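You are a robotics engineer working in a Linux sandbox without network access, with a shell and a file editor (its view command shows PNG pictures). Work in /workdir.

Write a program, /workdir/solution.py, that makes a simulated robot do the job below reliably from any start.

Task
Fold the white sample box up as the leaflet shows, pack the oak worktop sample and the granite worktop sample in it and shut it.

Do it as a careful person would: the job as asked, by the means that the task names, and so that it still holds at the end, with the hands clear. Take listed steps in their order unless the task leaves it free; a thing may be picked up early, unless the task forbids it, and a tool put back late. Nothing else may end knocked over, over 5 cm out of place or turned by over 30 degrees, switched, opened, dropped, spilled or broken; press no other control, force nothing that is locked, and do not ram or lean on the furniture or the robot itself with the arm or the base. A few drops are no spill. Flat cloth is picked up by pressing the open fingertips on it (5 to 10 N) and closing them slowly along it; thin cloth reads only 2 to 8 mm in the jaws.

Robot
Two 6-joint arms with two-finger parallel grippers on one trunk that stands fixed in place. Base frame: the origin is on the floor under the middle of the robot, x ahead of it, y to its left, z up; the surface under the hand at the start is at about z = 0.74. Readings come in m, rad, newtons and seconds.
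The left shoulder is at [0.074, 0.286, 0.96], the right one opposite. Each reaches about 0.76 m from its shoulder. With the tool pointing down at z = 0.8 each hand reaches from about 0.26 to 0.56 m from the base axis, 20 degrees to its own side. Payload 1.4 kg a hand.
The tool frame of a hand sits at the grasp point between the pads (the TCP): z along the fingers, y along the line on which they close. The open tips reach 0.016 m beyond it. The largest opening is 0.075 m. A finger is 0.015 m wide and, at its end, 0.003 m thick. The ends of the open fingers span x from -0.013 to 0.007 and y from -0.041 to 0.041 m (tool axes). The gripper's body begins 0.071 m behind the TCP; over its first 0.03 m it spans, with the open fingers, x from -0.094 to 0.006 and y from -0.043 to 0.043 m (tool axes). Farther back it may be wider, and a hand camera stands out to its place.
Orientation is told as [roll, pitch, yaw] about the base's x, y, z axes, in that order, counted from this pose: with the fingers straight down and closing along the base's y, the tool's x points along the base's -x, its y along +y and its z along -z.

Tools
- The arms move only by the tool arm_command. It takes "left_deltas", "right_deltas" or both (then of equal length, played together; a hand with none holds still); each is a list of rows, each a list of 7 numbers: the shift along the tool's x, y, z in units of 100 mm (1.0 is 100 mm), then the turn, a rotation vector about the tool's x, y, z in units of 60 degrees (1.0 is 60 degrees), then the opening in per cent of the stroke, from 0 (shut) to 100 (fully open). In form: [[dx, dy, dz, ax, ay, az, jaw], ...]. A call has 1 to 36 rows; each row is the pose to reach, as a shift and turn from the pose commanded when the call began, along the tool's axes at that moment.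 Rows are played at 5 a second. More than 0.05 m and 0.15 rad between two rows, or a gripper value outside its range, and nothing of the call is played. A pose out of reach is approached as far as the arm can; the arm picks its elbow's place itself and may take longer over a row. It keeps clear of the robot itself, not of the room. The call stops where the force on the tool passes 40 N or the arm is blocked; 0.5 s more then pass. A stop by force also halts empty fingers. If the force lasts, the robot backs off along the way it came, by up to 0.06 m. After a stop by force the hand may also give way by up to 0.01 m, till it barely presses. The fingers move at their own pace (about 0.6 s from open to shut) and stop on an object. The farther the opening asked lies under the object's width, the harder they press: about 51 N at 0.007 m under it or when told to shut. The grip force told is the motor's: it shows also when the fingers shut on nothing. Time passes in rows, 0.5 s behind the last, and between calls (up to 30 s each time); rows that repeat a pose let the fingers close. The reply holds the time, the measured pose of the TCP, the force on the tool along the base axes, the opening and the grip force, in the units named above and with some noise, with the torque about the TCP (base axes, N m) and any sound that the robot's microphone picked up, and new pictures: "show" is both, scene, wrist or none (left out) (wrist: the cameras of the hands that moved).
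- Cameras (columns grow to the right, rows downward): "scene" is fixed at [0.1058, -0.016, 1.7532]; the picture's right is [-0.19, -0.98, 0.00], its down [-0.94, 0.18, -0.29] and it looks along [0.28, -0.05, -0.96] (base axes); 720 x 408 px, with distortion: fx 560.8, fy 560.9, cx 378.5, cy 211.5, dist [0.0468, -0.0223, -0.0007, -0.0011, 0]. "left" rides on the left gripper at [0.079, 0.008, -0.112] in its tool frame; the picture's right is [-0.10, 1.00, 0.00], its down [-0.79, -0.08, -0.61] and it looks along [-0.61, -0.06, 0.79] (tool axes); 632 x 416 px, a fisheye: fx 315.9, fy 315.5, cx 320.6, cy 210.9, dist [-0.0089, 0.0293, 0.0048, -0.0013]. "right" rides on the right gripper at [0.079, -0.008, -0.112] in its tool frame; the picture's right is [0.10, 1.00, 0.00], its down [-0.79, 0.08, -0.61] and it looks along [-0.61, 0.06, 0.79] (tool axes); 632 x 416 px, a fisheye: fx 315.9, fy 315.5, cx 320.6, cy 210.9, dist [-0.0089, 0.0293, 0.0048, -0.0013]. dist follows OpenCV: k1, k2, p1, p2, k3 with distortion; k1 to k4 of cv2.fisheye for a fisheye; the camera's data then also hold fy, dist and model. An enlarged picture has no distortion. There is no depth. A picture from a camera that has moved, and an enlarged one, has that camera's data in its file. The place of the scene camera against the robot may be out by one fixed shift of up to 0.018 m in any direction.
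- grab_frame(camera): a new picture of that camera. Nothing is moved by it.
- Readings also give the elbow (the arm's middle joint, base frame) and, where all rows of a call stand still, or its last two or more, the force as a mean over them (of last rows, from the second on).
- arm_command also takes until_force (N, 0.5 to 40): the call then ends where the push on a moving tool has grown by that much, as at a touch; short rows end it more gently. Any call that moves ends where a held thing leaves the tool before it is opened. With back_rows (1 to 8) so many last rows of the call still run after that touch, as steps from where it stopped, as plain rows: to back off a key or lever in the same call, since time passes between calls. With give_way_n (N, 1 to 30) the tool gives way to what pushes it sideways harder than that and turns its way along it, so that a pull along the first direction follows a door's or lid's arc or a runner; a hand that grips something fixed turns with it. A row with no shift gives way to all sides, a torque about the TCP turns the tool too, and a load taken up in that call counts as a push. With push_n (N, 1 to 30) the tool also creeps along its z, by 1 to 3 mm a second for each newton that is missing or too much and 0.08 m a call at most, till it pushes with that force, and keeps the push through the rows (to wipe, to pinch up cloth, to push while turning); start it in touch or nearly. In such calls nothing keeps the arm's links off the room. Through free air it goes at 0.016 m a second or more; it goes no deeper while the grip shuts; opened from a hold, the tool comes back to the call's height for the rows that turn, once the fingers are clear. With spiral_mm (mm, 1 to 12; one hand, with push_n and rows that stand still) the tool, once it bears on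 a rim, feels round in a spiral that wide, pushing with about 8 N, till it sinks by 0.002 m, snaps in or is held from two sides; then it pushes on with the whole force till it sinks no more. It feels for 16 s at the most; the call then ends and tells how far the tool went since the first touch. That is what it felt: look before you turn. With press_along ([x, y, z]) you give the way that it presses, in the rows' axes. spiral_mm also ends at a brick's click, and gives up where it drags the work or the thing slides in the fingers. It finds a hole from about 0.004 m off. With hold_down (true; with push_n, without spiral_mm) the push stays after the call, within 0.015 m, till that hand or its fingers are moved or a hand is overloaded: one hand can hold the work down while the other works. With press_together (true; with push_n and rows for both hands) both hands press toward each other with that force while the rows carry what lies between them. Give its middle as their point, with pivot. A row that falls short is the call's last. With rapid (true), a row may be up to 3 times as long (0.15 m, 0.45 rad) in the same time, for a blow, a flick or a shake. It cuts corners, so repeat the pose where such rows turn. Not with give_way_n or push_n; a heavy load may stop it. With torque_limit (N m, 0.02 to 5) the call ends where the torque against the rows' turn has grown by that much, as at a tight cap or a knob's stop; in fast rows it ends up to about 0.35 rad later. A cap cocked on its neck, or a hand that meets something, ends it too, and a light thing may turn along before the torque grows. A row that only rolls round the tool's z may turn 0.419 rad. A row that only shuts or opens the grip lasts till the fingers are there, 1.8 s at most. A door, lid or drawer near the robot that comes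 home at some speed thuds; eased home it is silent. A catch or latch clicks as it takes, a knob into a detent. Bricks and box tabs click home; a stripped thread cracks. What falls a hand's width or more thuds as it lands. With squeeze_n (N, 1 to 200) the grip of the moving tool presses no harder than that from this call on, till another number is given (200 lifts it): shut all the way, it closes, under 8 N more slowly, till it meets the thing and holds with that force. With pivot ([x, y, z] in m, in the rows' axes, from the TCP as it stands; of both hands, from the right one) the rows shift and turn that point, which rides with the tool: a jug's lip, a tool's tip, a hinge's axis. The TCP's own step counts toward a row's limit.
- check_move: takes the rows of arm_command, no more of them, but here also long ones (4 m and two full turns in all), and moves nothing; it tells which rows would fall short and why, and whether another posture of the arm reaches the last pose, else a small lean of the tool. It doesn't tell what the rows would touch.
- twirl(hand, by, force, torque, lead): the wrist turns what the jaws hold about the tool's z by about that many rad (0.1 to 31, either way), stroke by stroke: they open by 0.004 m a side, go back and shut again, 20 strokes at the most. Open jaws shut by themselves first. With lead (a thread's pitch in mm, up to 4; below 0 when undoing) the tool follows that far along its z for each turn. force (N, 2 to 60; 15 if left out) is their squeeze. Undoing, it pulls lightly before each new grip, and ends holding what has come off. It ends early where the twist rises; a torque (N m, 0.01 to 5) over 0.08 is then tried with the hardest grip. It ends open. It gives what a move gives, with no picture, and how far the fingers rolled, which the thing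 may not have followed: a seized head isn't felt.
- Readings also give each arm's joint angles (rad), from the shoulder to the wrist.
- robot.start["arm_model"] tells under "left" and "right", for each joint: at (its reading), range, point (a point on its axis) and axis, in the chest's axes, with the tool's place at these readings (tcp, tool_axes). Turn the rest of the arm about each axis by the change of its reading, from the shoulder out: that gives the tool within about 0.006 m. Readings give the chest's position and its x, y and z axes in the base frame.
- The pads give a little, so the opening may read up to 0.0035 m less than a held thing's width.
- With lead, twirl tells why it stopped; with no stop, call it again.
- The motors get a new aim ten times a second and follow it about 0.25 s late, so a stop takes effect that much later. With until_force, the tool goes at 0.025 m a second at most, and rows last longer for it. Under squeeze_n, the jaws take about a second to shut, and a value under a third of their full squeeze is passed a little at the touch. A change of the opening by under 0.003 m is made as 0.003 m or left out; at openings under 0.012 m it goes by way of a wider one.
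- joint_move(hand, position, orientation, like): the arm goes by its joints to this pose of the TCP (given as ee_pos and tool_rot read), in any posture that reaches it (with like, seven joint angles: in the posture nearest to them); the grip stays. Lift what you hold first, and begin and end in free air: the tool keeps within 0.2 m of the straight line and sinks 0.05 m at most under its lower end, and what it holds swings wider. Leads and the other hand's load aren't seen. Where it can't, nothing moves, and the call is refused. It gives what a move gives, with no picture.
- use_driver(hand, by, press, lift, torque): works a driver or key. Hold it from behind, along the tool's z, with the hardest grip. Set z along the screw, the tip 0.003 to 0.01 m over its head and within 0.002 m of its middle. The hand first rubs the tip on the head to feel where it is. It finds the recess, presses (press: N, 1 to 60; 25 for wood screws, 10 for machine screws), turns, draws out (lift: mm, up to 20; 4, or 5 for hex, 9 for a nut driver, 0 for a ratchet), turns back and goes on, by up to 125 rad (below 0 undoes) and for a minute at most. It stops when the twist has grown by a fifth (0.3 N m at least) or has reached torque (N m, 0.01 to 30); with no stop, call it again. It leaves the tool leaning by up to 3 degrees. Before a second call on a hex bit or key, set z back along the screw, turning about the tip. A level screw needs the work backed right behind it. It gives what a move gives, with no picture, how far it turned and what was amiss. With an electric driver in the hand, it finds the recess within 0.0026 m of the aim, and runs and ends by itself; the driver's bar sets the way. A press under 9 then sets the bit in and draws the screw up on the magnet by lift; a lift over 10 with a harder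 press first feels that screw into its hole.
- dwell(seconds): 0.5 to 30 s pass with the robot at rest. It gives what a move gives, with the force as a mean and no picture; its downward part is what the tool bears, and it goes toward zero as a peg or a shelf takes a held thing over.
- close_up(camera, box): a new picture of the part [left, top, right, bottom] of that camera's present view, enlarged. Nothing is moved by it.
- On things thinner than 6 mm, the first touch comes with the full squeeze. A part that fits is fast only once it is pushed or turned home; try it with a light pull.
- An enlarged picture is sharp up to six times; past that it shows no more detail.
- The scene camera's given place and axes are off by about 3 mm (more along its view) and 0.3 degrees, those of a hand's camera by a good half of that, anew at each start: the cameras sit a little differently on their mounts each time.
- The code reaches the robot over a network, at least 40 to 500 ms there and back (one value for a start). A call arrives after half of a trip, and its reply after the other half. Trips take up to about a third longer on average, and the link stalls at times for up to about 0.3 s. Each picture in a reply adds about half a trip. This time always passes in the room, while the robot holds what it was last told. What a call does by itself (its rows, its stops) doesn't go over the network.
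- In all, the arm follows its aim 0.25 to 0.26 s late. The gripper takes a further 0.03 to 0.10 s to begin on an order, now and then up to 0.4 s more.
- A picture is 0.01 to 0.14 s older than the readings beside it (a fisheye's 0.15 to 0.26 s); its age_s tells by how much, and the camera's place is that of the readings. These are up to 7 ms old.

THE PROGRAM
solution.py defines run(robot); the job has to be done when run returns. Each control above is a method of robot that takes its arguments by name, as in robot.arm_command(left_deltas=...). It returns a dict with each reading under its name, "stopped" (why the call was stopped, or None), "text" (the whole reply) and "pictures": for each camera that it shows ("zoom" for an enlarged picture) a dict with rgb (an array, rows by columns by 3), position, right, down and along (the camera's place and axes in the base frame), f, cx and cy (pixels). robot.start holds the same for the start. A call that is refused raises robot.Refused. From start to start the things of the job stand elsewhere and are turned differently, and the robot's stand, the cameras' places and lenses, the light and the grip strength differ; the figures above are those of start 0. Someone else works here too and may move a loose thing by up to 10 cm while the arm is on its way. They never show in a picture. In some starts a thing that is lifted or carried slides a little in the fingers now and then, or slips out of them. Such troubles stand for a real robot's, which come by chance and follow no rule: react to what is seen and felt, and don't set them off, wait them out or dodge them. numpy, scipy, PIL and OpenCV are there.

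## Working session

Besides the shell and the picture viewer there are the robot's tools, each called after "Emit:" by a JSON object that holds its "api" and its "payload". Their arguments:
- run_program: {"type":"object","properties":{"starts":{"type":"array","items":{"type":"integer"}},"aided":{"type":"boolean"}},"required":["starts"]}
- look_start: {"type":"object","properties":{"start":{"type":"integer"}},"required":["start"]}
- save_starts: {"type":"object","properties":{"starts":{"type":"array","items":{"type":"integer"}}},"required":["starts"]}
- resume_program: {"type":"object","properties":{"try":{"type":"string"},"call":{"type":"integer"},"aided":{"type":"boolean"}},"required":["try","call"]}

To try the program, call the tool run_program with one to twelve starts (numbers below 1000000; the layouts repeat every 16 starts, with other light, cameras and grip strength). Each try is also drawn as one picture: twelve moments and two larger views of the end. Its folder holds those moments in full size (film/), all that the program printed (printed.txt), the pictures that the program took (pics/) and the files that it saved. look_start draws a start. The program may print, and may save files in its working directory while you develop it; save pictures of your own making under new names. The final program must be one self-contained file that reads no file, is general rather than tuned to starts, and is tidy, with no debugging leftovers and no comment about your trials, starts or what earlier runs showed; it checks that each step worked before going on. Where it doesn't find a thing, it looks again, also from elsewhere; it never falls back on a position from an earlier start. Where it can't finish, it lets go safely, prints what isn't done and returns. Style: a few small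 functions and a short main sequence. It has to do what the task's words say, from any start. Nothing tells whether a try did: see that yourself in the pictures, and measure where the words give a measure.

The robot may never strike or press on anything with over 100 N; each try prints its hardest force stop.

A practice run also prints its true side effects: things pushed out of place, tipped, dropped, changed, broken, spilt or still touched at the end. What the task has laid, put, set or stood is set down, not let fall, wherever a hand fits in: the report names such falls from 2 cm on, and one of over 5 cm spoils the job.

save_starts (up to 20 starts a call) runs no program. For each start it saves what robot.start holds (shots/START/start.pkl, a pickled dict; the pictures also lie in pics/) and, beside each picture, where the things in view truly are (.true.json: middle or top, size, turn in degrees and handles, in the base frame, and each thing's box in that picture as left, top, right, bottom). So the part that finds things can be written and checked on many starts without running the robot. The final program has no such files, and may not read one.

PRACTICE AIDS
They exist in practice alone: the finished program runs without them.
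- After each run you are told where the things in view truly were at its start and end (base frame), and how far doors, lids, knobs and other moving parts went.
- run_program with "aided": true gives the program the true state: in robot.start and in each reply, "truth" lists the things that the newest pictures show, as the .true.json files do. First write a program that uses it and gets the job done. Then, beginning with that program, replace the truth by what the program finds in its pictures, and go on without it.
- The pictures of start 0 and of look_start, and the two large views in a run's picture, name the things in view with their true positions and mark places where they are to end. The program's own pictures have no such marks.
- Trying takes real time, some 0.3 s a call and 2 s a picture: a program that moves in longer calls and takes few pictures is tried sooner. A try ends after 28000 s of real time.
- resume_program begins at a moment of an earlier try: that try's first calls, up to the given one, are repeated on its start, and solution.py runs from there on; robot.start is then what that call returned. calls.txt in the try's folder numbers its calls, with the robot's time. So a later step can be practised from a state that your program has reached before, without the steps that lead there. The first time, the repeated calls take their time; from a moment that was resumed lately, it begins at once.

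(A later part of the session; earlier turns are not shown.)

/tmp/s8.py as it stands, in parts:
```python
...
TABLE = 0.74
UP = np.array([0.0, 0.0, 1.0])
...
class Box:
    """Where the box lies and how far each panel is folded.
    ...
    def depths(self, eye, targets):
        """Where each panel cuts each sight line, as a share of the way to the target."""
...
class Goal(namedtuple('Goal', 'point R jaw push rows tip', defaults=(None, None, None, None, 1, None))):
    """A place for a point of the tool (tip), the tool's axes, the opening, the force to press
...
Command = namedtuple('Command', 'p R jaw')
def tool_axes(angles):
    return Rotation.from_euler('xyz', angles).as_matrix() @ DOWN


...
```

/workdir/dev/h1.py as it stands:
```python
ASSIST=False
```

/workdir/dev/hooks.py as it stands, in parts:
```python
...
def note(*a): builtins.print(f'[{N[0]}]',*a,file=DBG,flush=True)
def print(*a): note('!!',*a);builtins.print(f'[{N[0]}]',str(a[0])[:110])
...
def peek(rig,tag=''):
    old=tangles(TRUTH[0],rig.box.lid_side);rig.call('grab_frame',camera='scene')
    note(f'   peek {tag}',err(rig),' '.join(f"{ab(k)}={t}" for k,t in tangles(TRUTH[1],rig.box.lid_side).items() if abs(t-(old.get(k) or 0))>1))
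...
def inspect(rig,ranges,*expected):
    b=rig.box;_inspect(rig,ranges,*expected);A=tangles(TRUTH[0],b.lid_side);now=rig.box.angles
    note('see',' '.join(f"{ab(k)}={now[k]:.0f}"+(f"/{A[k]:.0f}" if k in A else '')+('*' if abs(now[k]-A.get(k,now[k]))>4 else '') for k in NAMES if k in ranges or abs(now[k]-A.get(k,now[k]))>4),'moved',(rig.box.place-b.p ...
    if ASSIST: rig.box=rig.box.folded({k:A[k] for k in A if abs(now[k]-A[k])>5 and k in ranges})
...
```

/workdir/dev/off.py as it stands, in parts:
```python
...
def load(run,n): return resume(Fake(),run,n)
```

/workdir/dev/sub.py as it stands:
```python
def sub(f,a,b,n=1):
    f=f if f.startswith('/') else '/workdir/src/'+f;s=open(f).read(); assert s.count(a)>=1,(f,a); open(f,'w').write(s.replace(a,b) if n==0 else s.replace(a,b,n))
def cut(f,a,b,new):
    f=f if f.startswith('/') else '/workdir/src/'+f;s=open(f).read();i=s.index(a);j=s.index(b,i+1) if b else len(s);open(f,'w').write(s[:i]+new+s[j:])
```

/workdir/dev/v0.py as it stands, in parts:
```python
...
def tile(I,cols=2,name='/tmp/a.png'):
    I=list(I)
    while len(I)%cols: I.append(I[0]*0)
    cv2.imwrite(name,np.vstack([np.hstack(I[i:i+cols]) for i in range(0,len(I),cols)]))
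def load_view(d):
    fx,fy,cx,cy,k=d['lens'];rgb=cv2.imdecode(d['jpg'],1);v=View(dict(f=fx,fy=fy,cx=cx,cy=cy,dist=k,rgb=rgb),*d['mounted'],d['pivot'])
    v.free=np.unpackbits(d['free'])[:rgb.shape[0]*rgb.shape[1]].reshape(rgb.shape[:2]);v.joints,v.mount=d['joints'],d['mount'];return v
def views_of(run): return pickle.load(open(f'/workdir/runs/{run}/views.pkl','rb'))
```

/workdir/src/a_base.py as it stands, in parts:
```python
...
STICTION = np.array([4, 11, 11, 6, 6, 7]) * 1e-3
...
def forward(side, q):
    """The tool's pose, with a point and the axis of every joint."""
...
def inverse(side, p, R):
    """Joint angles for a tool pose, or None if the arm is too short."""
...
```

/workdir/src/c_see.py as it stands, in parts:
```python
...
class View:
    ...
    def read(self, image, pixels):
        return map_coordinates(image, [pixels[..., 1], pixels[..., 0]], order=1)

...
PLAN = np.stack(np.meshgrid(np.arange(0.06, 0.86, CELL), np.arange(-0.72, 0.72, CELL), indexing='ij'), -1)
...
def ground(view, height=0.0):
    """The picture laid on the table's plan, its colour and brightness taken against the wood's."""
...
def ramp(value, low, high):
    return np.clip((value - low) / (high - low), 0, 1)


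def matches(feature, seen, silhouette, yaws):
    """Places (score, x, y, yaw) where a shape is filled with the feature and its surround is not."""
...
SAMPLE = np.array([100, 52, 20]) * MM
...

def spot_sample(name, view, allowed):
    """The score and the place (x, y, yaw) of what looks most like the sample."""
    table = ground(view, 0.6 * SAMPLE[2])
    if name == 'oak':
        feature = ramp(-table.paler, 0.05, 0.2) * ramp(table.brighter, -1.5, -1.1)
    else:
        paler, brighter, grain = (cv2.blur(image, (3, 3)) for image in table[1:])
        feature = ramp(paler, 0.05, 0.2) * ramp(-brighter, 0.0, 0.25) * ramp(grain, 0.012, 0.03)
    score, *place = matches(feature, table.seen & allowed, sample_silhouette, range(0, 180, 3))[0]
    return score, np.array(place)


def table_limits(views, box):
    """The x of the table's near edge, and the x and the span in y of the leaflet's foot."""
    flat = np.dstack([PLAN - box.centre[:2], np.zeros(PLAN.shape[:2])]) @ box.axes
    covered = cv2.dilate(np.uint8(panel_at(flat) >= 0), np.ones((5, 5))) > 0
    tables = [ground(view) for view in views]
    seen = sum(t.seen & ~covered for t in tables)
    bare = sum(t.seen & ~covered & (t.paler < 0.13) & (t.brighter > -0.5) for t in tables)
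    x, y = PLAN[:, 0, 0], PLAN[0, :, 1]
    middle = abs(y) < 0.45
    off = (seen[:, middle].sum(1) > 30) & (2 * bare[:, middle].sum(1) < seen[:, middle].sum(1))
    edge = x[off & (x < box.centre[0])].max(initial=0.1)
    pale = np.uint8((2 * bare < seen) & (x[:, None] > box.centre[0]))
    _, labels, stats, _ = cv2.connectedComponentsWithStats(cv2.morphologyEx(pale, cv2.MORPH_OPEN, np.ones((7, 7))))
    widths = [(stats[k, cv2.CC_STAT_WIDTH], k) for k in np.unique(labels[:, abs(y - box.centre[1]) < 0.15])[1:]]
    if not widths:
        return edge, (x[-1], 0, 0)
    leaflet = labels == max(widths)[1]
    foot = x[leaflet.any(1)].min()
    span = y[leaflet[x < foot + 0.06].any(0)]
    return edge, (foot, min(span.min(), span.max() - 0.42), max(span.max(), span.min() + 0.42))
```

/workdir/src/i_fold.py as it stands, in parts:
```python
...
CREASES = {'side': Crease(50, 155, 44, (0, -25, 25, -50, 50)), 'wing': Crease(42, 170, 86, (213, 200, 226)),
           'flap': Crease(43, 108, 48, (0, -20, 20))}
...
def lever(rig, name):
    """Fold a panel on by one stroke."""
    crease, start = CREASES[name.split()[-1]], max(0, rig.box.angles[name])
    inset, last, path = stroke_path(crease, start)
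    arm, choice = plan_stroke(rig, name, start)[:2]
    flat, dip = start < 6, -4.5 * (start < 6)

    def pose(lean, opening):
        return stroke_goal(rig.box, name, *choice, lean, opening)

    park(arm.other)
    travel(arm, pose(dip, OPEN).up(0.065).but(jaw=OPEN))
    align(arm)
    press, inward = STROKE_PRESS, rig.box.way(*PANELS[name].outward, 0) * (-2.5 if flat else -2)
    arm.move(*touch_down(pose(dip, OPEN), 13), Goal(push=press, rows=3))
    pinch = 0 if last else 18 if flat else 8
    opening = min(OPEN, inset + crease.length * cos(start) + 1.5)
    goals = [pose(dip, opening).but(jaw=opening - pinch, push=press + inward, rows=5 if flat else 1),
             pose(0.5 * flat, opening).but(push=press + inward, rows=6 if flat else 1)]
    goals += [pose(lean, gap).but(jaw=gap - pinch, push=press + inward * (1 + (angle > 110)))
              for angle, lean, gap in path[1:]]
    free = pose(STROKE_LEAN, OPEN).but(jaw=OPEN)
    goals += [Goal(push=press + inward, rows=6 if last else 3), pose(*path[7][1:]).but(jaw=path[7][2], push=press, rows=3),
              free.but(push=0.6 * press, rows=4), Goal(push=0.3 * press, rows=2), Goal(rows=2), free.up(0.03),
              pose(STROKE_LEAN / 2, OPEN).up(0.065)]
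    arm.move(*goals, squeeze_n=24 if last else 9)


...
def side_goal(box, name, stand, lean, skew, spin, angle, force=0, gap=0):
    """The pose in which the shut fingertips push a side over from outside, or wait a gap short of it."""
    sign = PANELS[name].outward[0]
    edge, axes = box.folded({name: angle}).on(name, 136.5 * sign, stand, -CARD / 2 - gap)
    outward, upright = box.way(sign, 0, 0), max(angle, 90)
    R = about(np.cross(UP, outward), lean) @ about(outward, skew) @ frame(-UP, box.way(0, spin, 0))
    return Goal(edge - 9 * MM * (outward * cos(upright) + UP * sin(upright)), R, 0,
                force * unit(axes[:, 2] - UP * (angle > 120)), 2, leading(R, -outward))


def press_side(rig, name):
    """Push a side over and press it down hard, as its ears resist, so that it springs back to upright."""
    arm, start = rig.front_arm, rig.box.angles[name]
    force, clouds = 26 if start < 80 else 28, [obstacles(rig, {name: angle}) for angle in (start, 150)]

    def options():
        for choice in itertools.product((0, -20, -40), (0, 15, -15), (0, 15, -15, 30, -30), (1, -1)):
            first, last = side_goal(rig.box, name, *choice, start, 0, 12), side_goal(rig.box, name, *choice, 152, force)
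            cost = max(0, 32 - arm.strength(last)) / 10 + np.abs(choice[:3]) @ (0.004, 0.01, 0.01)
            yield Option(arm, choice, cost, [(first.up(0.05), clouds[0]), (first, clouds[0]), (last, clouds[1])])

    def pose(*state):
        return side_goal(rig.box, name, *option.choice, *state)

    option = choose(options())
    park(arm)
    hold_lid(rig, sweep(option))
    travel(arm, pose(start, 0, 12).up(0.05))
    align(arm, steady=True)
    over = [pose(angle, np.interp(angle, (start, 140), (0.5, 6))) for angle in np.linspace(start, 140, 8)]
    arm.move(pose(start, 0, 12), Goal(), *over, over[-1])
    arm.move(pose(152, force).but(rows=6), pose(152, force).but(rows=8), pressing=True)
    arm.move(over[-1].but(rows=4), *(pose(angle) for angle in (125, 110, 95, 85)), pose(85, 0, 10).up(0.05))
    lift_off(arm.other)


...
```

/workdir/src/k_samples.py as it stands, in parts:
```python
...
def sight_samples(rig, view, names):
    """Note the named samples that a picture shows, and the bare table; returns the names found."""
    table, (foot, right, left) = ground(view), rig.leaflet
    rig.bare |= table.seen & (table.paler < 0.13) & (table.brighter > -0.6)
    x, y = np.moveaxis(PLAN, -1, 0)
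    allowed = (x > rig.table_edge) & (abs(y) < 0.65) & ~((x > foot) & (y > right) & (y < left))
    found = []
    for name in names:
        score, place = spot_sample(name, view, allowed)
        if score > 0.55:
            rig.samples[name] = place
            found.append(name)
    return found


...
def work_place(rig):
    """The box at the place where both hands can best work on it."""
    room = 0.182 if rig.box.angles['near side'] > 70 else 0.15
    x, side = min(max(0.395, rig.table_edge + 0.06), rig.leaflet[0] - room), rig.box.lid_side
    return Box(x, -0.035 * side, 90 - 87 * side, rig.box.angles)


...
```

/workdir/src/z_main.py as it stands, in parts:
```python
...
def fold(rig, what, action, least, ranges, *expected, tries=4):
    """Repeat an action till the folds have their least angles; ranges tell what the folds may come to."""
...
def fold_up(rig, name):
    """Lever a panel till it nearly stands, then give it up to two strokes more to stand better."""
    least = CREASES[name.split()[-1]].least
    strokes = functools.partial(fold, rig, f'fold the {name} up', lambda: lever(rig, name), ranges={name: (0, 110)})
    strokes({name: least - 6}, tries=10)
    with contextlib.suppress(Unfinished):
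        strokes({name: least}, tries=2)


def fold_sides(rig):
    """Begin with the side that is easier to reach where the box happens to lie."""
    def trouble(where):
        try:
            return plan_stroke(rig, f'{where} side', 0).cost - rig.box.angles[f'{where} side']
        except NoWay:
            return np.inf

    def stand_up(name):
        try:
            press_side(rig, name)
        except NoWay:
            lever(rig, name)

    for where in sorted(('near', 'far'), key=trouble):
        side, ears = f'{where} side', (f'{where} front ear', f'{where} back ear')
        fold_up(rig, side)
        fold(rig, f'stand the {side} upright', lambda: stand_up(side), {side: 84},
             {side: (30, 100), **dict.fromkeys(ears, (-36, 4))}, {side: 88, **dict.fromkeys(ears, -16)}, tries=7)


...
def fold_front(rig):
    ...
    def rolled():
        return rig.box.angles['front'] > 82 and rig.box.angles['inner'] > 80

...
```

```bash
cd /workdir; sed -n 76,139p src/b_box.py; sed -n 1,52p src/c_see.py; cat dev/v0.py dev/sub.py; grep -n "def face" -A22 src/e_plan.py
```

```text
GRID = np.array([(x, y, 0) for x in range(-120, 121, 20) for y in range(-170, 311, 20)]) * MM
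SURFACE = np.vstack([RIM[::2], GRID[panel_at(GRID) >= 0]])
SURFACE_PANEL = np.r_[RIM_PANEL[::2], panel_at(GRID)[panel_at(GRID) >= 0]]


class Box:
    """Where the box lies and how far each panel is folded.

    With the lid to the robot's right the axes are left-handed, so that one
    description of the moves serves for both ways round.
    """

    def __init__(self, x, y, yaw, angles=None):
        self.place = np.array([x, y, yaw], float)
        self.angles = dict.fromkeys(NAMES, 0.0) if angles is None else dict(angles)
        self.lid_side = 1 if cos(yaw) > 0 else -1
        self.centre = np.array([x, y, TABLE])
        self.axes = about(UP, yaw) * [self.lid_side, 1, 1]

    def folded(self, angles):
        return Box(*self.place, {**self.angles, **angles})

    def shifted(self, change):
        return Box(*(self.place + change), self.angles)

    def way(self, x, y, z):
        return self.axes @ [x, y, z]

    def at(self, x, y, z):
        return self.centre + self.way(x, y, z) * MM

    def frames(self):
        """For each panel, the turn and shift from the flat blank to where it is now."""
        outward = np.array([(*panel.outward, 0) for panel in PANELS.values()], float)
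        turns = rotation(np.cross(outward, UP) * np.radians([self.angles[n] for n in NAMES])[:, None])
        R, p = [self.axes], [self.at(0, 0, CARD / 2)]
        for name, u, turn in list(zip(NAMES, outward, turns))[1:]:
            parent, hinge = NAMES.index(PANELS[name].parent), u * PANELS[name].hinge * MM
            p.append(p[parent] + R[parent] @ (hinge - turn @ hinge))
            R.append(R[parent] @ turn)
        return np.array(R), np.array(p)

    def on(self, name, x, y, z=0):
        """A point of a panel, given as on the flat blank, and the panel's axes."""
        R, p = (part[NAMES.index(name)] for part in self.frames())
        return p + R @ [x, y, z] * MM, R

    def carry(self, panels, points):
        R, p = self.frames()
        return np.einsum('nij,nj->ni', R[panels], points) + p[panels]

    def surface(self):
        return self.carry(SURFACE_PANEL, SURFACE)

    def depths(self, eye, targets):
        """Where each panel cuts each sight line, as a share of the way to the target."""
        R, p = self.frames()
        start = np.einsum('kji,kj->ki', R, eye - p)[:, None]
        ray = (targets - eye) @ R
        share = -start[..., 2] / (ray[..., 2] + 1e-12)
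        hit = panel_at(start + share[..., None] * ray) == np.arange(len(NAMES))[:, None]
        return np.where(hit & (share > 0), share, np.inf)


# -------------------------------------------------------------------- seeing

FINGER = np.array([[-14, -1, 18], [8, -1, 18], [-14, 6, 18], [8, 6, 18], [9, -1, -71], [9, 27, -71],
                   [9, 28, -52], [-80, -1, -71], [-80, 27, -71], [-45, -1, -35]]) * MM


class View:
    """A picture of a hand camera, with the camera's place and what the hands hide."""

    def __init__(self, picture, position, axes, pivot, hands=()):
        self.lens = picture['f'], picture['fy'], picture['cx'], picture['cy'], picture['dist']
        self.rgb, self.pivot, self.mounted = picture['rgb'], pivot, (position, axes)
        self.correct(np.zeros(6))
        light = np.log(cv2.GaussianBlur(self.rgb.astype('f4'), (0, 0), 0.9) + 12)
        self.brightness, self.chroma = light[..., 1], light[..., 2] - light[..., 0]
        whiteness = light[..., 2] - 0.55 * light[..., 0]
        self.slope = np.gradient(whiteness)[::-1]
        self.free = np.zeros(self.chroma.shape, np.uint8)
        self.free[3:-3, 3:-3] = 1
        for points in hands:
            cv2.fillConvexPoly(self.free, cv2.convexHull(np.int32(self.project(points))), 0)

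    def correct(self, error):
        """Put the camera off its reckoned place by a shift and a turn about the hand."""
        position, axes = self.mounted
        turn = rotation(error[3:])
        self.error, self.axes = error, turn @ axes
        self.eye = turn @ (position - self.pivot) + self.pivot + error[:3]

    def project(self, points):
        fx, fy, cx, cy, k = self.lens
        x, y, z = np.moveaxis((points - self.eye) @ self.axes, -1, 0)
        r = np.hypot(x, y) + 1e-12
        t = np.minimum(np.arctan2(r, z), 1.6)
        scale = t * np.polyval([*k[3::-1], 1], t * t) / r
        return np.stack([x * scale * fx + cx, y * scale * fy + cy], -1)

    def read(self, image, pixels):
        return map_coordinates(image, [pixels[..., 1], pixels[..., 0]], order=1)

    def sees(self, pixels):
        return self.read(self.free.astype('f4'), pixels) > 0.99

    def contrast(self, pixels, normals, reach):
        """Offsets along the normals, and how sharply the whiteness falls at each."""
        offsets = np.arange(-reach, reach + 0.1, 0.5)
        line = pixels[:, None] + normals[:, None] * offsets[:, None]
        fall = -sum(self.read(self.slope[i], line) * normals[:, i, None] for i in (0, 1))
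        return offsets, fall * self.sees(line)


Edges = namedtuple('Edges', 'panels points pixels normals')
import pickle,numpy as np,sys,time,glob
for f in sorted(glob.glob('/workdir/src/[a-z]_*.py')): exec(compile(open(f).read(),f,'exec'))
np.set_printoptions(precision=1, suppress=True, linewidth=200)
OLD=dict(ls='near side',rs='far side',lfe='near front ear',rfe='far front ear',lbe='near back ear',rbe='far back ear',lw='near wing',rw='far wing')
def overlay(box,v):
    im=cv2.resize(v.rgb[...,::-1],None,fx=1.5,fy=1.5,interpolation=cv2.INTER_CUBIC).copy();e=visible_edges(box,v);s=support(box,v)
    im[cv2.resize(v.free,None,fx=1.5,fy=1.5,interpolation=cv2.INTER_NEAREST)==0,0]=160
    for p,k in zip(e.pixels,s): cv2.circle(im,tuple(np.int32(((p+0.5)*1.5-0.5)*16)),14,(0,int(255*k),int(255*(1-k))),-1,cv2.LINE_AA,4)
    return im
def tile(I,cols=2,name='/tmp/a.png'):
    I=list(I)
    while len(I)%cols: I.append(I[0]*0)
    cv2.imwrite(name,np.vstack([np.hstack(I[i:i+cols]) for i in range(0,len(I),cols)]))
def load_view(d):
    fx,fy,cx,cy,k=d['lens'];rgb=cv2.imdecode(d['jpg'],1);v=View(dict(f=fx,fy=fy,cx=cx,cy=cy,dist=k,rgb=rgb),*d['mounted'],d['pivot'])
    v.free=np.unpackbits(d['free'])[:rgb.shape[0]*rgb.shape[1]].reshape(rgb.shape[:2]);v.joints,v.mount=d['joints'],d['mount'];return v
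def views_of(run): return pickle.load(open(f'/workdir/runs/{run}/views.pkl','rb'))
def sub(f,a,b,n=1):
    f=f if f.startswith('/') else '/workdir/src/'+f;s=open(f).read(); assert s.count(a)>=1,(f,a); open(f,'w').write(s.replace(a,b) if n==0 else s.replace(a,b,n))
def cut(f,a,b,new):
    f=f if f.startswith('/') else '/workdir/src/'+f;s=open(f).read();i=s.index(a);j=s.index(b,i+1) if b else len(s);open(f,'w').write(s[:i]+new+s[j:])
143:def face(arm, target, distance=0.36, headings=(0, -30, -60, -90, 30)):
144-    """Bring the camera to where it sees a place well; headings count outwards from straight ahead."""
145-    points, outward = obstacles(arm.rig), unit((target - shoulder(arm.side)) * [1, 1, 0])
146-
147-    def options():
148-        for rank, heading in enumerate(headings):
149-            for lean in (0, 12, 24, 36):
150-                R = frame(outward * sin(lean) - UP * cos(lean), about(UP, heading * arm.side) @ [-1, 0, 0])
151-                goal = Goal(target - R @ (EYE + distance * SIGHT), R, OPEN, tip=TCP)
152-                yield Option(arm, goal, rank / 5 + lean / 60, [(goal, points), (goal.but(tip=3 * TIP), points)])
153-
154-    travel(arm, choose(options(), body(arm.other)).choice)
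155-    return arm.look()
156-
157-
```

```bash
cd /workdir/dev; cat > /tmp/e.py <<'E'
exec(open('sub.py').read())
cut('c_see.py','def spot_sample','def table_limits','''def spot_sample(name, view, allowed, box):
    """The score and the place (x, y, yaw) of what looks most like the sample, on the table or in the box."""
    height = 0.6 * SAMPLE[2]
    table, near = ground(view, height), np.linalg.norm(PLAN - box.centre[:2], axis=2) < 0.35
    card = np.full(near.shape, np.inf)
    card[near] = box.depths(view.eye, np.c_[PLAN[near], np.full(near.sum(), TABLE + height)]).min(0)
    if name == 'oak':
        feature = ramp(0.15 * np.isfinite(card) - table.paler, 0.05, 0.2) * ramp(table.brighter, -1.5, -1.1)
    else:
        paler, brighter, grain = (cv2.blur(image, (3, 3)) for image in table[1:])
        feature = ramp(paler, 0.05, 0.2) * ramp(-brighter, 0.0, 0.25) * ramp(grain, 0.012, 0.03)
    score, *place = matches(feature, table.seen & allowed & (card > 1), sample_silhouette, range(0, 180, 3))[0]
    return score, np.array(place)


''')
sub('k_samples.py','spot_sample(name, view, allowed)','spot_sample(name, view, allowed, rig.box)')
E
python /tmp/e.py; cat > t11.py <<'E'
exec(open('v0.py').read())
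I=[]
for run in sys.argv[1:]:
  for d in views_of(run):
    if not any(t in d['tag'] for t in('find_samples','hover_over')) or d['n']<400: continue
    v=load_view(d);b=Box(*d['box'][0],d['box'][1]);out=[]
    for n in('oak','granite'):
        s,p=spot_sample(n,v,np.ones(PLAN.shape[:2],bool),b);t=d['truth'].get(n+' worktop sample')
        out.append(f"{n} {s:.2f} {(p[:2]-t['centre'][:2])*1e3 if t else None} {'in' if t and np.linalg.norm(b.centre[:2]-t['centre'][:2])<.1 else ''}")
        if t and np.linalg.norm(b.centre[:2]-t['centre'][:2])<.1 and n=='oak' and len(I)<2 and s>.3: I.append(v.rgb[...,::-1])
    print(run,d['n'],d['tag'][-2:],*out)
tile(I)
E
ls ../runs | tail -22 | tr '\n' ' '; python t11.py 117_start5 115_start3
```

```text
104_start8 105_start8 106_start8 107_start8 108_start8 109_start8 110_start8 111_start8 112_start8 113_start12 114_start12 115_start3 116_start3 117_start0 117_start1 117_start2 117_start4 117_start5 117_start6 118_start2 119_start2 120_start2 117_start5 449 ['carry_sample', 'hover_over'] oak 0.69 [1. 0.]  granite 0.26 [ 58. 728.] 
117_start5 459 ['find_samples', 'face'] oak 0.76 [-3.  3.] in granite 0.25 [ 38. 404.] 
117_start5 462 ['find_samples', 'face'] oak 0.42 [249. 567.] in granite 0.27 [142. 784.] 
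117_start5 465 ['find_samples', 'face'] oak 0.39 [ 489. -369.] in granite 0.86 [ 2. -4.] 
117_start5 468 ['find_samples', 'face'] oak 0.53 [225. 691.] in granite 0.27 [146. 924.] 
117_start5 471 ['find_samples', 'face'] oak 0.29 [ 429. -641.] in granite 0.89 [-2. -4.] 
117_start5 474 ['find_samples', 'face'] oak 0.34 [149. 119.] in granite 0.33 [ 58. 532.] 
117_start5 477 ['find_samples', 'face'] oak 0.41 [ 485. -365.] in granite 0.29 [238. 224.] 
117_start5 480 ['find_samples', 'face'] oak 0.42 [461. 575.] in granite 0.27 [290. 716.] 
117_start5 483 ['find_samples', 'face'] oak 0.45 [-7. 11.] in granite 0.32 [-98. 360.] 
117_start5 486 ['find_samples', 'face'] oak 0.48 [433. 583.] in granite 0.27 [ 30. 724.] 
117_start5 488 ['find_samples', 'face'] oak 0.43 [-3.  7.] in granite 0.86 [ 2. -4.] 
115_start3 464 ['carry_sample', 'hover_over'] oak 0.81 [-6.  2.]  granite 0.26 [-151.  738.] 
115_start3 474 ['find_samples', 'face'] oak 0.81 [-7.  6.] in granite 0.25 [  9. 394.] 
115_start3 476 ['carry_sample', 'hover_over'] oak 0.39 [ 245. -230.] in granite 0.88 [-3. -2.] 
115_start3 485 ['find_samples', 'face'] oak 0.87 [-4.  6.] in granite 0.67 [-3.  8.] in
```

```bash
cd /workdir/dev; cat > /tmp/e.py <<'E'
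exec(open('sub.py').read())
sub('z_main.py',"return rig.box.angles['front'] > 82 and rig.box.angles['inner'] > 80","return rig.box.angles['front'] > 82")
sub('z_main.py',"""    least = CREASES[name.split()[-1]].least
    strokes = functools.partial(fold, rig, f'fold the {name} up', lambda: lever(rig, name), ranges={name: (0, 110)})
    strokes({name: least - 6}, tries=10)
    with contextlib.suppress(Unfinished):
        strokes({name: least}, tries=2)
""","""    def strokes(least, tries):
        fold(rig, f'fold the {name} up', lambda: lever(rig, name), {name: least}, {name: (0, 110)},
             *({name: angle} for angle in (15, 35, 60, 85)), tries=tries)

    crease = CREASES[name.split()[-1]]
    strokes(crease.least - 6, 12)
    with contextlib.suppress(Unfinished):
        strokes(crease.least, 2)
""")
sub('z_main.py',"""        try:
            press_side(rig, name)
        except NoWay:
            lever(rig, name)
""","""        with contextlib.suppress(NoWay):
            if rig.box.angles[name] > 36:
                return press_side(rig, name)
        lever(rig, name)

    def upright(side, ears, least, tries):
        fold(rig, f'stand the {side} upright', lambda: stand_up(side), {side: least},
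             {side: (10, 100), **dict.fromkeys(ears, (-36, 4))}, {side: 88, **dict.fromkeys(ears, -16)}, tries=tries)
""")
sub('z_main.py',"""        fold(rig, f'stand the {side} upright', lambda: stand_up(side), {side: 84},
             {side: (30, 100), **dict.fromkeys(ears, (-36, 4))}, {side: 88, **dict.fromkeys(ears, -16)}, tries=7)
""","""        upright(side, ears, 77, 6)
        with contextlib.suppress(Unfinished):
            upright(side, ears, 84, 3)
""")
sub('i_fold.py',"UP * (angle > 120))","0.3 * UP * (angle > 120))")
sub('i_fold.py',"push=press + inward * (1 + (angle > 110)))","push=press + inward * (1 + (angle > 110)), rows=1 + 2 * flat)")
sub('k_samples.py',"min(max(0.395, rig.table_edge + 0.06), rig.leaflet[0] - room)","min(np.interp(rig.table_edge, (0.3, 0.32, 0.36), (0.395, 0.41, 0.425)), rig.leaflet[0] - room)")
E
python /tmp/e.py; cat mk.sh d.sh w.sh; cat > h2.py <<'E'
FROM=('117_start0',210);WATCH=('press_side',);ASSIST=False
def main(rig):
    peek(rig);note(rig.box.angles)
    for _ in range(2):
        press_side(rig,'near side')
        inspect(rig,{'near side':(30,100),'near front ear':(-36,4),'near back ear':(-36,4)})
E
sh mk.sh h2.py
```

```text
cat /workdir/src/[a-z]_*.py /workdir/dev/hooks.py /workdir/dev/$1 > /workdir/solution.py
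# usage: d.sh run [n]
for r in /workdir/runs/$1*; do echo "== $(basename $r)"; grep -v "^ \|^$\|^<run" $r/dbg.txt | sed 's/ moved \[[^]]*\]//; s/; the commanded pose.*//; s/(the readings are.*//; s/stopped in row/row/; s/err \[\([^]]*\)\]/e\1/' | tr -s ' ' | cut -c1-${3:-140} | tail -${2:-25}; done
grep -v "align\|hold\|lift_off\|plan" /workdir/runs/$1*/dbg.txt | sed 's/err \[[^]]*\] [-0-9.]*//; s/; the commanded pose.*//' | grep -v "^  File\|^    \|Traceback\|^<run" | tr -s ' ' | awk '/peek/{sub(/^\[[0-9]*\] peek/,"");printf "%s",$0;next}{printf "\n%s",$0}' | cut -c1-200 | head -${2:-60}; echo
```

Emit:
{"api": "resume_program", "payload": {"try": "117_start0", "call": 210, "aided": true}}

```text
start 0: the program ran to its end; ended at 661 s after 39 calls; force stops 2, the hardest at 40 N; side effects: none; picture: runs/121_start0/film.png
truly, at the start (base frame, m): white sample box middle [0.377, -0.12, 0.741], turned 13.0 degrees; oak worktop sample middle [0.419, 0.227, 0.75], turned -45.0 degrees; white sample box inside top [0.376, -0.118, 0.743], turned 13.0 degrees; granite worktop sample middle [0.349, -0.433, 0.75], turned 15.0 degrees; white sample box left lid wing middle [0.233, 0.052, 0.741], turned to 0.0 degrees (shut 90.0, open 0.0); white sample box lid middle [0.332, 0.072, 0.741], turned to 0.0 degrees (shut 90.0, open 0.0); white sample box lid flap middle [0.311, 0.161, 0.741], turned to 0.0 degrees (shut 90.0, open 0.0); white sample box left back ear middle [0.246, -0.047, 0.741], turned to 0.0 degrees (shut 90.0, open 0.0); white sample box back wall middle [0.354, -0.021, 0.741], turned to -0.0 degrees (shut 90.0, open 0.0); white sample box left front ear middle [0.292, -0.245, 0.741], turned to -0.0 degrees (shut 90.0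, open 0.0); white sample box right lid wing middle [0.429, 0.098, 0.741], turned to 0.0 degrees (shut 90.0, open 0.0); white sample box wall top middle [0.406, -0.246, 0.741], turned to -0.0 degrees (shut 90.0, open 0.0); white sample box front wall middle [0.4, -0.219, 0.741], turned to -0.0 degrees (shut 90.0, open 0.0); white sample box inner wall middle [0.412, -0.272, 0.741], turned to 0.0 degrees (shut 90.0, open 0.0); white sample box left side middle [0.268, -0.145, 0.741], turned to 0.0 degrees (shut 90.0, open 0.0); white sample box right back ear middle [0.462, 0.004, 0.741], turned to 0.0 degrees (shut 90.0, open 0.0)
truly, at the end (base frame, m): white sample box middle [0.354, -0.033, 0.742], turned 3.0 degrees; oak worktop sample middle [0.434, 0.374, 0.75], turned -90.0 degrees; white sample box inside top [0.354, -0.031, 0.743], turned 3.0 degrees; granite worktop sample middle [0.349, -0.433, 0.75], turned 15.0 degrees; white sample box left side middle [0.267, -0.037, 0.766], turned to 89.0 degrees (shut 90.0, open 0.0); white sample box left back ear middle [0.253, 0.061, 0.766], turned to -18.4 degrees (shut 90.0, open 0.0); white sample box left front ear middle [0.263, -0.139, 0.766], turned to -18.2 degrees (shut 90.0, open 0.0); white sample box back wall middle [0.348, 0.069, 0.742], turned to -0.0 degrees (shut 90.0, open 0.0); white sample box front wall middle [0.359, -0.134, 0.742], turned to 0.0 degrees (shut 90.0, open 0.0); white sample box lid flap middle [0.338, 0.256, 0.742], turned to 0.1 degrees (shut 90.0, open 0.0); white sample box wall top middle [0.361, -0.162, 0.742], turned to -0.0 degrees (shut 90.0, open 0.0); white sample box right side middle [0.444, -0.028, 0.766], turned to 81.3 degrees (shut 90.0, open 0.0); white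 sample box inner wall middle [0.362, -0.189, 0.742], turned to -0.0 degrees (shut 90.0, open 0.0); white sample box left lid wing middle [0.242, 0.162, 0.742], turned to 0.2 degrees (shut 90.0, open 0.0); white sample box right back ear middle [0.442, 0.073, 0.765], turned to -7.3 degrees (shut 90.0, open 0.0); white sample box right front ear middle [0.453, -0.13, 0.765], turned to -7.2 degrees (shut 90.0, open 0.0)
truly, parts that move: white sample box left lid wing turns from 90 (shut) to 0 (open) degrees: 0 at the start, 0 to 0.2 on the way, 0.2 at the end; white sample box lid turns from 90 (shut) to 0 (open) degrees: 0 at the start, -0.2 to 0.1 on the way, 0 at the end; white sample box lid flap turns from 90 (shut) to 0 (open) degrees: 0 at the start, 0 to 0.1 on the way, 0.1 at the end; white sample box left back ear turns from 90 (shut) to 0 (open) degrees: 0 at the start, -37.6 to 1 on the way, -18.4 at the end; white sample box back wall turns from 90 (shut) to 0 (open) degrees: -0 at the start, -0.2 to 0.2 on the way, -0 at the end; white sample box left front ear turns from 90 (shut) to 0 (open) degrees: -0 at the start, -37.2 to 0.3 on the way, -18.2 at the end; white sample box right lid wing turns from 90 (shut) to 0 (open) degrees: 0 at the start, 0 to 0.3 on the way, 0.3 at the end; white sample box wall top turns from 90 (shut) to 0 (open) degrees: -0 at the start, -0.1 to -0 on the way, -0 at the end
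```

```bash
cd /workdir; sh dev/w.sh 121
```

```text
 ns=78.3 fs=81.3 fbe=-7.3 ffe=-7.2
[211] {'floor': 0.0, 'front': 0.0, 'top': 0.0, 'inner': 0.0, 'back': 0.0, 'lid': 0.0, 'flap': 0.0, 'near side': np.float64(77.26532509765008), 'near front ear': np.float64(-0.5857719473286247), 'near 
[219] press_side r [-51. 1.5 29.7] aim [-55.8 -0. 28.9] F [-5.3 -0.5 5. ] o 0.0 ns=137.5 nfe=-3.4 nbe=-3.5
[221] press_side r [-45.9 -1.5 19.3] aim [-50.8 0. 21.9] F [-7.4 1.3 22.2] o 0.0 ns=148.2 nfe=-25.6 nbe=-25.8
[223] press_side r [-103.1 1. 91.4] aim [-102.1 -0. 91.3] F [ 0.7 -0.1 -2.6] o 0.0 ns=85.8 nfe=-10.5 nbe=-10.6 
[230] see ns=84/86 nfe=-11/-10 nbe=-10/-11 moved [ 0. -2. 0.1] 0.82 0.96 
[238] press_side r [-48.9 0.1 27.7] aim [-55.8 -0. 28.9] F [-6. -2.2 4.7] o 0.0 ns=141.6 nfe=-13.6 nbe=-13.8
[240] press_side r [-42.4 -2. 18.3] aim [-50.8 -0. 21.9] F [-7.5 0.2 24.1] o 0.0 ns=151.8 nfe=-37.2 nbe=-37.6
[242] press_side r [-102.8 0.1 91.9] aim [-102.1 0. 91.3] F [ 1.2 0.9 -1.7] o 0.0 ns=89.0 nfe=-18.2 nbe=-18.4 
[249] see ns=87/89 nfe=-18/-18 nbe=-18/-18 moved [-0.1 -1.6 0.1] 0.85 0.96
[249] real 56
```

```bash
cd /workdir/dev; cat > h2.py <<'E'
FROM=('117_start2',366);WATCH=('lever',);ASSIST=False
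def main(rig):
    peek(rig);note(rig.table_edge,rig.box.place*1e3)
    for name in ('near wing','far wing','flap','near wing','far wing'):
        lever(rig,name)
        inspect(rig,{name:(0,110)},*({name:a} for a in (15,35,60,85)))
E
sh mk.sh h2.py
```

```text
(no output)
```

Emit:
{"api": "resume_program", "payload": {"try": "117_start2", "call": 366, "aided": true}}

```text
start 2: the program ran to its end; ended at 1062 s after 17 calls; force stops 0; side effects: sample box lid is still touched; picture: runs/122_start2/film.png
truly, at the start (base frame, m): white sample box middle [0.482, 0.075, 0.741], turned 16.0 degrees; oak worktop sample middle [0.487, 0.423, 0.75], turned 6.0 degrees; white sample box inside top [0.482, 0.077, 0.743], turned 16.0 degrees; granite worktop sample middle [0.509, -0.257, 0.75], turned 95.0 degrees; white sample box left lid wing middle [0.329, 0.239, 0.741], turned to 0.0 degrees (shut 90.0, open 0.0); white sample box left back ear middle [0.347, 0.141, 0.741], turned to 0.0 degrees (shut 90.0, open 0.0); white sample box lid middle [0.426, 0.265, 0.741], turned to 0.0 degrees (shut 90.0, open 0.0); white sample box back wall middle [0.454, 0.173, 0.741], turned to -0.0 degrees (shut 90.0, open 0.0); white sample box left side middle [0.376, 0.044, 0.741], turned to 0.0 degrees (shut 90.0, open 0.0); white sample box lid flap middle [0.4, 0.352, 0.741], turned to 0.0 degrees (shut 90.0, open 0.0); white sample box right lid wing middle [0.522, 0.296, 0.741], turned to 0.0 degrees (shut 90.0, open 0.0); white sample box right back ear middle [0.56, 0.204, 0.741], turned to 0.0 degrees (shut 90.0, open 0.0); white sample box left front ear middle [0.405, -0.054, 0.741], turned to -0.0 degrees (shut 90.0, open 0.0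); white sample box right side middle [0.589, 0.107, 0.741], turned to 0.0 degrees (shut 90.0, open 0.0); white sample box front wall middle [0.511, -0.022, 0.741], turned to -0.0 degrees (shut 90.0, open 0.0); white sample box wall top middle [0.519, -0.048, 0.741], turned to -0.0 degrees (shut 90.0, open 0.0)
truly, at the end (base frame, m): white sample box middle [0.378, -0.052, 0.742], turned 0.0 degrees; oak worktop sample middle [0.435, 0.459, 0.75], turned -3.0 degrees; white sample box inside top [0.378, -0.05, 0.743], turned 0.0 degrees; granite worktop sample middle [0.464, -0.456, 0.75], turned 87.0 degrees; white sample box right lid wing middle [0.48, 0.148, 0.742], turned to 0.2 degrees (shut 90.0, open 0.0); white sample box lid middle [0.379, 0.146, 0.741], turned to 0.0 degrees (shut 90.0, open 0.0); white sample box lid flap middle [0.38, 0.237, 0.742], turned to 0.7 degrees (shut 90.0, open 0.0); white sample box back wall middle [0.379, 0.05, 0.742], turned to -0.0 degrees (shut 90.0, open 0.0); white sample box right back ear middle [0.438, 0.023, 0.766], turned to 86.7 degrees (shut 90.0, open 0.0); white sample box left lid wing middle [0.279, 0.149, 0.743], turned to 3.7 degrees (shut 90.0, open 0.0); white sample box left back ear middle [0.32, 0.023, 0.766], turned to 87.3 degrees (shut 90.0, open 0.0); white sample box right side middle [0.465, -0.052, 0.766], turned to 89.4 degrees (shut 90.0, open 0.0); white sample box left side middle [0.292, -0.051, 0.766], turned to 89.4 degrees (shut 90.0, open 0.0); white sample box inner wall middle [0.378, -0.121, 0.766], turned to 87.6 degrees (shut 90.0, open 0.0); white sample box wall top middle [0.378, -0.125, 0.79], turned to 91.6 degrees (shut 90.0, open 0.0); white sample box front wall middle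 [0.378, -0.129, 0.766], turned to 89.4 degrees (shut 90.0, open 0.0)
truly, parts that move: white sample box left lid wing turns from 90 (shut) to 0 (open) degrees: 0 at the start, -0.1 to 3.7 on the way, 3.7 at the end; white sample box left back ear turns from 90 (shut) to 0 (open) degrees: 0 at the start, 0 to 87.3 on the way, 87.3 at the end; white sample box lid turns from 90 (shut) to 0 (open) degrees: 0 at the start, 0 to 0.1 on the way, 0 at the end; white sample box back wall turns from 90 (shut) to 0 (open) degrees: -0 at the start, -0.1 to -0 on the way, -0 at the end; white sample box left side turns from 90 (shut) to 0 (open) degrees: 0 at the start, 0 to 89.4 on the way, 89.4 at the end; white sample box lid flap turns from 90 (shut) to 0 (open) degrees: 0 at the start, 0 to 0.7 on the way, 0.7 at the end; white sample box right lid wing turns from 90 (shut) to 0 (open) degrees: 0 at the start, 0 to 0.5 on the way, 0.2 at the end; white sample box right back ear turns from 90 (shut) to 0 (open) degrees: 0 at the start, 0 to 86.8 on the way, 86.7 at the end
[383] END stopped in row 36 (left hand): the arm was blocked (hand on something outside); the commanded pose is now
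```

```bash
cd /workdir; sh dev/w.sh 122
```

```text
 nbe=87.3 ns=89.4 fbe=86.8 top=91.6 inner=87.6 fs=89.4 front=89.4
[367] 0.3160000000000002 [ 389.1 -36.1 2891.8]
[370] lever l [-63.3 226.4 -1.7] aim [-54.1 226. 3. ] F [ 0.6 0.4 15.8] o 74.8 
[373] lever l [-58.3 227. 66.1] aim [-54.1 226. 68. ] F [ 3.3 -2.9 -1.1] o 75.0 nw=3.6
[377] see nw=1/4 moved [-2.3 -2.2 0.4] 0.80 0.95
[380] lever l [ 50.5 211.8 2.4] aim [ 54.1 213. 3. ] F [-2.8 -0.8 21.4] o 74.5 
[382] STOP stopped in row 36 (left hand): the arm was blocked (hand on something outside); the comman ['move', 'play', 'play']
[382] lever l [ 75.4 212.6 31.1] F [0.3 1.1 1.6] o 44.0 
[383] !! END stopped in row 36 (left hand): the arm was blocked (hand on something outside)
[383] ['lever', 'move', 'play', 'play']
[383] real 29
```

```bash
cd /workdir/runs; for r in 117_start* 115_start3 097_start*; do echo $r $(grep -o "see \(ns\|fs\|nw\|fw\|flap\)=[-0-9/]*\|STOP" $r/dbg.txt | sed 's/see //; s/=[-0-9]*\//=/' | tr '\n' ' '); done
```

```text
117_start0 fs=5 fs=16 STOP fs=28 fs=46 fs=79 STOP fs=84 STOP ns=0 ns=7 ns=24 ns=38 ns=56 ns=78 ns=83 ns=83 ns=83 ns=83 ns=83 ns=84
117_start1 ns=6 ns=24 ns=38 ns=56 ns=73 ns=85 ns=89 fs=19 fs=35 fs=27 STOP fs=27
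117_start2 ns=19 ns=31 ns=44 ns=60 ns=84 ns=89 fs=0 fs=2 fs=9 fs=26 fs=40 fs=54 fs=79 fs=85 STOP nw=-1 nw=-0 nw=-0 nw=-1 nw=-1 nw=-1
117_start4 fs=4 fs=20 fs=33 fs=48 fs=59 fs=81 STOP fs=85 ns=0 ns=7 ns=21 ns=35 ns=52 ns=81 ns=84 ns=87 STOP
117_start5 fs=4 fs=8 fs=22 fs=36 fs=51 fs=63 fs=84 ns=18 ns=31 ns=46 ns=82 ns=87 STOP STOP STOP nw=5 nw=28 nw=46 nw=82 nw=90 fw=3 fw=11 fw=33 fw=61 fw=89 flap=7 flap=29 flap=48 flap=54
117_start6 fs=0 fs=1 fs=6 fs=17 fs=28 fs=41 fs=55 fs=82 STOP fs=86 ns=21 ns=32 ns=49 ns=83 ns=87 ns=90 STOP STOP
115_start3
097_start12 STOP ns=6 ns=22 ns=36 ns=51 ns=76 ns=84 ns=88 fs=3 fs=8 fs=24 fs=35 fs=50 fs=82 fs=87 STOP STOP STOP STOP
097_start3 ns=20 ns=33 ns=48 ns=82 ns=86 ns=90 fs=5 fs=19 fs=32 fs=48 fs=82 fs=86
097_start8 ns=20 ns=34 ns=50 ns=83 ns=87 fs=7 fs=22 fs=36 fs=52 fs=82 fs=86 STOP STOP STOP STOP STOP STOP STOP
```

```bash
cd /workdir/dev; grep -n "STICTION\|STIFFNESS" ../src/a_base.py; cat > t12.py <<'E'
exec(open('v0.py').read())
np.set_printoptions(precision=1)
for run in sys.argv[1:]:
    log=pickle.load(open(f'/workdir/runs/{run}/log.pkl','rb'));D={0:[],1:[]};prev={}
    for s in log:
        arms,d,box,last=pickle.loads(s)
        for k,a in enumerate(arms):
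            if a['aim'] is None: continue
            aim=Goal(*a['aim'][2]);c=Command(*a['command'][2]);key=tuple(c.p)
            if prev.get(k)==key or np.linalg.norm(aim.push)>0 or aim.point[2]<TABLE+0.06: prev[k]=key;continue
            prev[k]=key;n=a['name'];p,R=np.array(last[n+'_ee_pos']),tool_axes(last[n+'_tool_rot'])
            qc,qr=inverse(a['side'],c.p,c.R),inverse(a['side'],p,R)
            if qc is None or qr is None: continue
            qa=qc-STICTION*a['sense'];pa=forward(a['side'],qa).p
            D[k].append(np.r_[qc-qr,a['sense'],p-pa,qr])
    for k in D:
        X=np.array(D[k]);out=[]
        for j in range(6):
            m=abs(X[:,6+j])>.9;A=np.c_[X[m,6+j],np.ones(m.sum())];y=X[m,j]*1e3;co=np.linalg.lstsq(A,y,rcond=None)[0];out.append(f'{co[0]:.1f}{co[1]:+.1f}~{1.48*np.median(abs(y-A@co)):.1f}')
        print(run,k,len(X),*out,'| mean',X[:,12:15].mean(0)*1e3,'sd',X[:,12:15].std(0)*1e3)
E
python t12.py 117_start{0,1,2,4,5,6}
```

```text
80:STIFFNESS = np.array([80, 80, 80, 10, 10, 10.0])
81:STICTION = np.array([4, 11, 11, 6, 6, 7]) * 1e-3
117_start0 0 80 1.0-1.2~3.3 -2.9+2.9~30.0 17.0+10.6~11.2 -1.3+3.1~8.4 -4.4-13.8~39.1 2.4-3.8~4.4 | mean [ 2.2 -1.5  1.9] sd [7.9 7.3 9.6]
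117_start0 1 91 -4.7-5.5~16.0 14.9+26.9~47.3 -4.0+4.1~17.8 -27.1-27.1~86.2 -1.7-5.5~18.1 -6.9-13.8~30.3 | mean [-2.3  0.6  6. ] sd [19.6  8.1 15.6]
117_start1 0 55 3.8+0.6~2.0 -7.1+7.1~43.8 20.8+14.5~23.9 -23.8+24.5~47.7 -7.5-2.3~23.4 10.0-3.6~14.9 | mean [ 4.8 -2.8  4. ] sd [17.5 11.9 15.3]
117_start1 1 70 -4.9-5.5~5.7 1.5+21.6~44.7 -5.0+5.0~25.4 -7.1-7.1~33.0 -27.0-19.0~67.1 -11.0-4.4~18.2 | mean [2.8 2.3 6.4] sd [14.5 10.1 20.8]
117_start2 0 146 1.8+1.3~3.7 -1.7+1.7~36.7 12.3+6.0~15.5 -3.1+4.0~22.6 -14.2-11.7~56.1 3.0-3.0~3.7 | mean [ 2.8 -0.9  1.5] sd [14.   6.1  9.8]
117_start2 1 95 -0.8-1.6~5.7 15.3+34.5~56.8 -3.3+3.3~29.2 -10.9-10.9~46.2 -4.2-5.7~22.7 -4.3-1.9~19.1 | mean [2.9 1.1 7.3] sd [16.9  5.9 20.8]
117_start4 0 131 5.1+0.3~3.5 26.2+18.3~17.2 9.8+8.0~20.7 -11.4+7.8~17.6 -4.6-7.8~12.5 -0.5-7.1~12.7 | mean [ 1.1 -1.   1. ] sd [ 6.2  4.9 10.8]
117_start4 1 102 -3.2-0.7~12.6 -8.2+8.2~47.8 8.7+14.9~31.7 -17.1+4.3~39.2 -15.8+14.6~51.3 -4.4-1.0~17.5 | mean [2.5 2.6 4.2] sd [16.3 11.6 14.5]
117_start5 0 160 1.7-0.2~4.5 11.0+17.0~37.9 10.4+5.2~18.8 -4.8-11.7~27.5 -11.6-8.2~34.7 4.0-0.5~6.9 | mean [ 0.8 -0.2  1.8] sd [ 8.3  7.6 11.1]
117_start5 1 117 -0.7-2.2~5.1 14.9+29.9~45.0 13.8+17.9~23.6 -38.3+16.5~46.8 3.3+6.5~9.9 1.3-1.3~7.4 | mean [2.2 0.8 4.9] sd [10.   6.  13.5]
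117_start6 0 75 0.8-0.8~3.7 3.0-3.0~21.2 17.1+5.2~10.4 -21.5+33.6~15.7 0.4-10.6~5.6 7.1-7.1~16.4 | mean [ 1.7 -0.4 -0.9] sd [8.9 9.7 8.9]
117_start6 1 119 -2.7-1.9~4.3 7.0+38.2~65.5 10.2+22.9~35.8 -42.4+17.8~49.2 -9.5+5.0~23.5 0.5-1.3~8.7 | mean [3.7 1.7 7.5] sd [12.6  9.5 19.4]
```

```bash
cd /workdir/dev; python - <<'E'
s=open('t12.py').read()
s=s.replace("            if prev.get(k)==key or np.linalg.norm(aim.push)>0 or aim.point[2]<TABLE+0.06: prev[k]=key;continue\n            prev[k]=key;","            cnt[k]=cnt[k]+1 if prev.get(k)==key else 0;prev[k]=key\n            if cnt[k]!=1 or np.linalg.norm(aim.push)>0 or aim.point[2]<TABLE+0.06: continue\n            ").replace("prev={}","prev={};cnt=[0,0]")
s=s.replace("            D[k].append","            if np.linalg.norm(p-pa)<.02: D[k].append")
open('t12.py','w').write(s)
E
python t12.py 117_start{0,1,2,4,5,6}
```

```text
117_start0 0 29 0.0+0.0~nan 0.0+0.0~nan 0.0+0.0~nan 0.0+0.0~nan 0.0+0.0~nan 0.0+0.0~nan | mean [-0.1 -0.1 -2.3] sd [1.7 1.5 2.6]
117_start0 1 42 2.0-0.1~0.9 7.8-7.8~6.4 2.8-2.8~6.8 -0.4-0.4~11.2 4.2+4.2~0.0 5.7-4.3~4.0 | mean [-0.8  0.2 -1.5] sd [2.3 1.3 2.8]
117_start1 0 20 0.0+0.0~nan 7.5-7.5~0.0 3.1-3.1~0.0 2.5+2.5~0.0 1.3+1.3~0.0 0.0+0.0~nan | mean [ 0.2  1.1 -1.8] sd [1.7 1.  2.6]
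117_start1 1 31 3.4-0.5~1.5 14.4-6.6~11.5 -0.5+0.5~13.4 -1.7-1.7~11.8 5.1-3.0~1.5 3.8-3.4~0.4 | mean [ 0.6 -0.1 -1.4] sd [2.2 1.1 3.2]
117_start2 0 48 -0.1+1.5~0.3 9.4-9.4~13.2 0.7-0.7~5.6 1.1+1.1~10.6 5.0+6.8~4.4 -2.8+2.8~13.3 | mean [-0.5  0.5 -3.3] sd [2.3 2.1 3.4]
117_start2 1 41 4.6+1.6~1.1 6.5-6.5~5.5 3.2-3.2~7.2 2.0+2.0~3.2 -0.0-5.4~2.8 7.3+0.8~1.2 | mean [ 0.5 -0.2 -1.9] sd [1.3 1.4 3.1]
117_start4 0 54 3.7+3.7~4.0 9.6-9.6~12.4 1.5-1.5~13.5 1.1+1.1~11.3 6.2-6.6~11.4 -9.2-10.5~32.3 | mean [ 0.   0.1 -3.3] sd [2.  1.3 3.2]
117_start4 1 53 4.1+0.3~2.3 6.1-6.1~7.5 4.0-4.0~14.8 2.7+2.7~8.0 0.8-3.8~5.3 8.3-2.0~3.5 | mean [ 0.2  0.  -1.8] sd [2.5 1.6 3.6]
117_start5 0 64 0.2+0.2~8.4 9.2-2.2~1.4 6.2-6.2~8.3 1.1+1.1~15.4 7.7-6.4~10.9 -2.3-2.3~23.3 | mean [-0.8  1.1 -2.5] sd [2.2 1.9 3.2]
117_start5 1 59 3.0-0.4~1.7 4.7-4.7~4.9 2.6-2.6~6.7 1.6+1.6~9.1 5.9-3.3~1.9 5.7-0.4~2.2 | mean [ 1.1  0.2 -0.1] sd [2.  1.5 2.2]
117_start6 0 28 0.0+0.0~nan 16.0-16.0~0.0 11.5-11.5~0.0 11.0+11.0~0.0 7.6-7.6~0.0 0.0+0.0~nan | mean [ 0.8  1.1 -2.6] sd [2.1 1.  3.5]
117_start6 1 58 1.3+1.8~1.3 6.3-6.3~4.0 3.2-3.2~9.6 1.8+1.8~11.3 1.8-4.9~3.2 5.7-1.4~4.1 | mean [ 0.7  0.  -1.7] sd [1.9 1.4 2.5]
numpy/_core/fromnumeric.py:3860: RuntimeWarning: Mean of empty slice.
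  return _methods._mean(a, axis=axis, dtype=dtype,
numpy/_core/_methods.py:144: RuntimeWarning: invalid value encountered in scalar divide
  ret = ret.dtype.type(ret / rcount)
```

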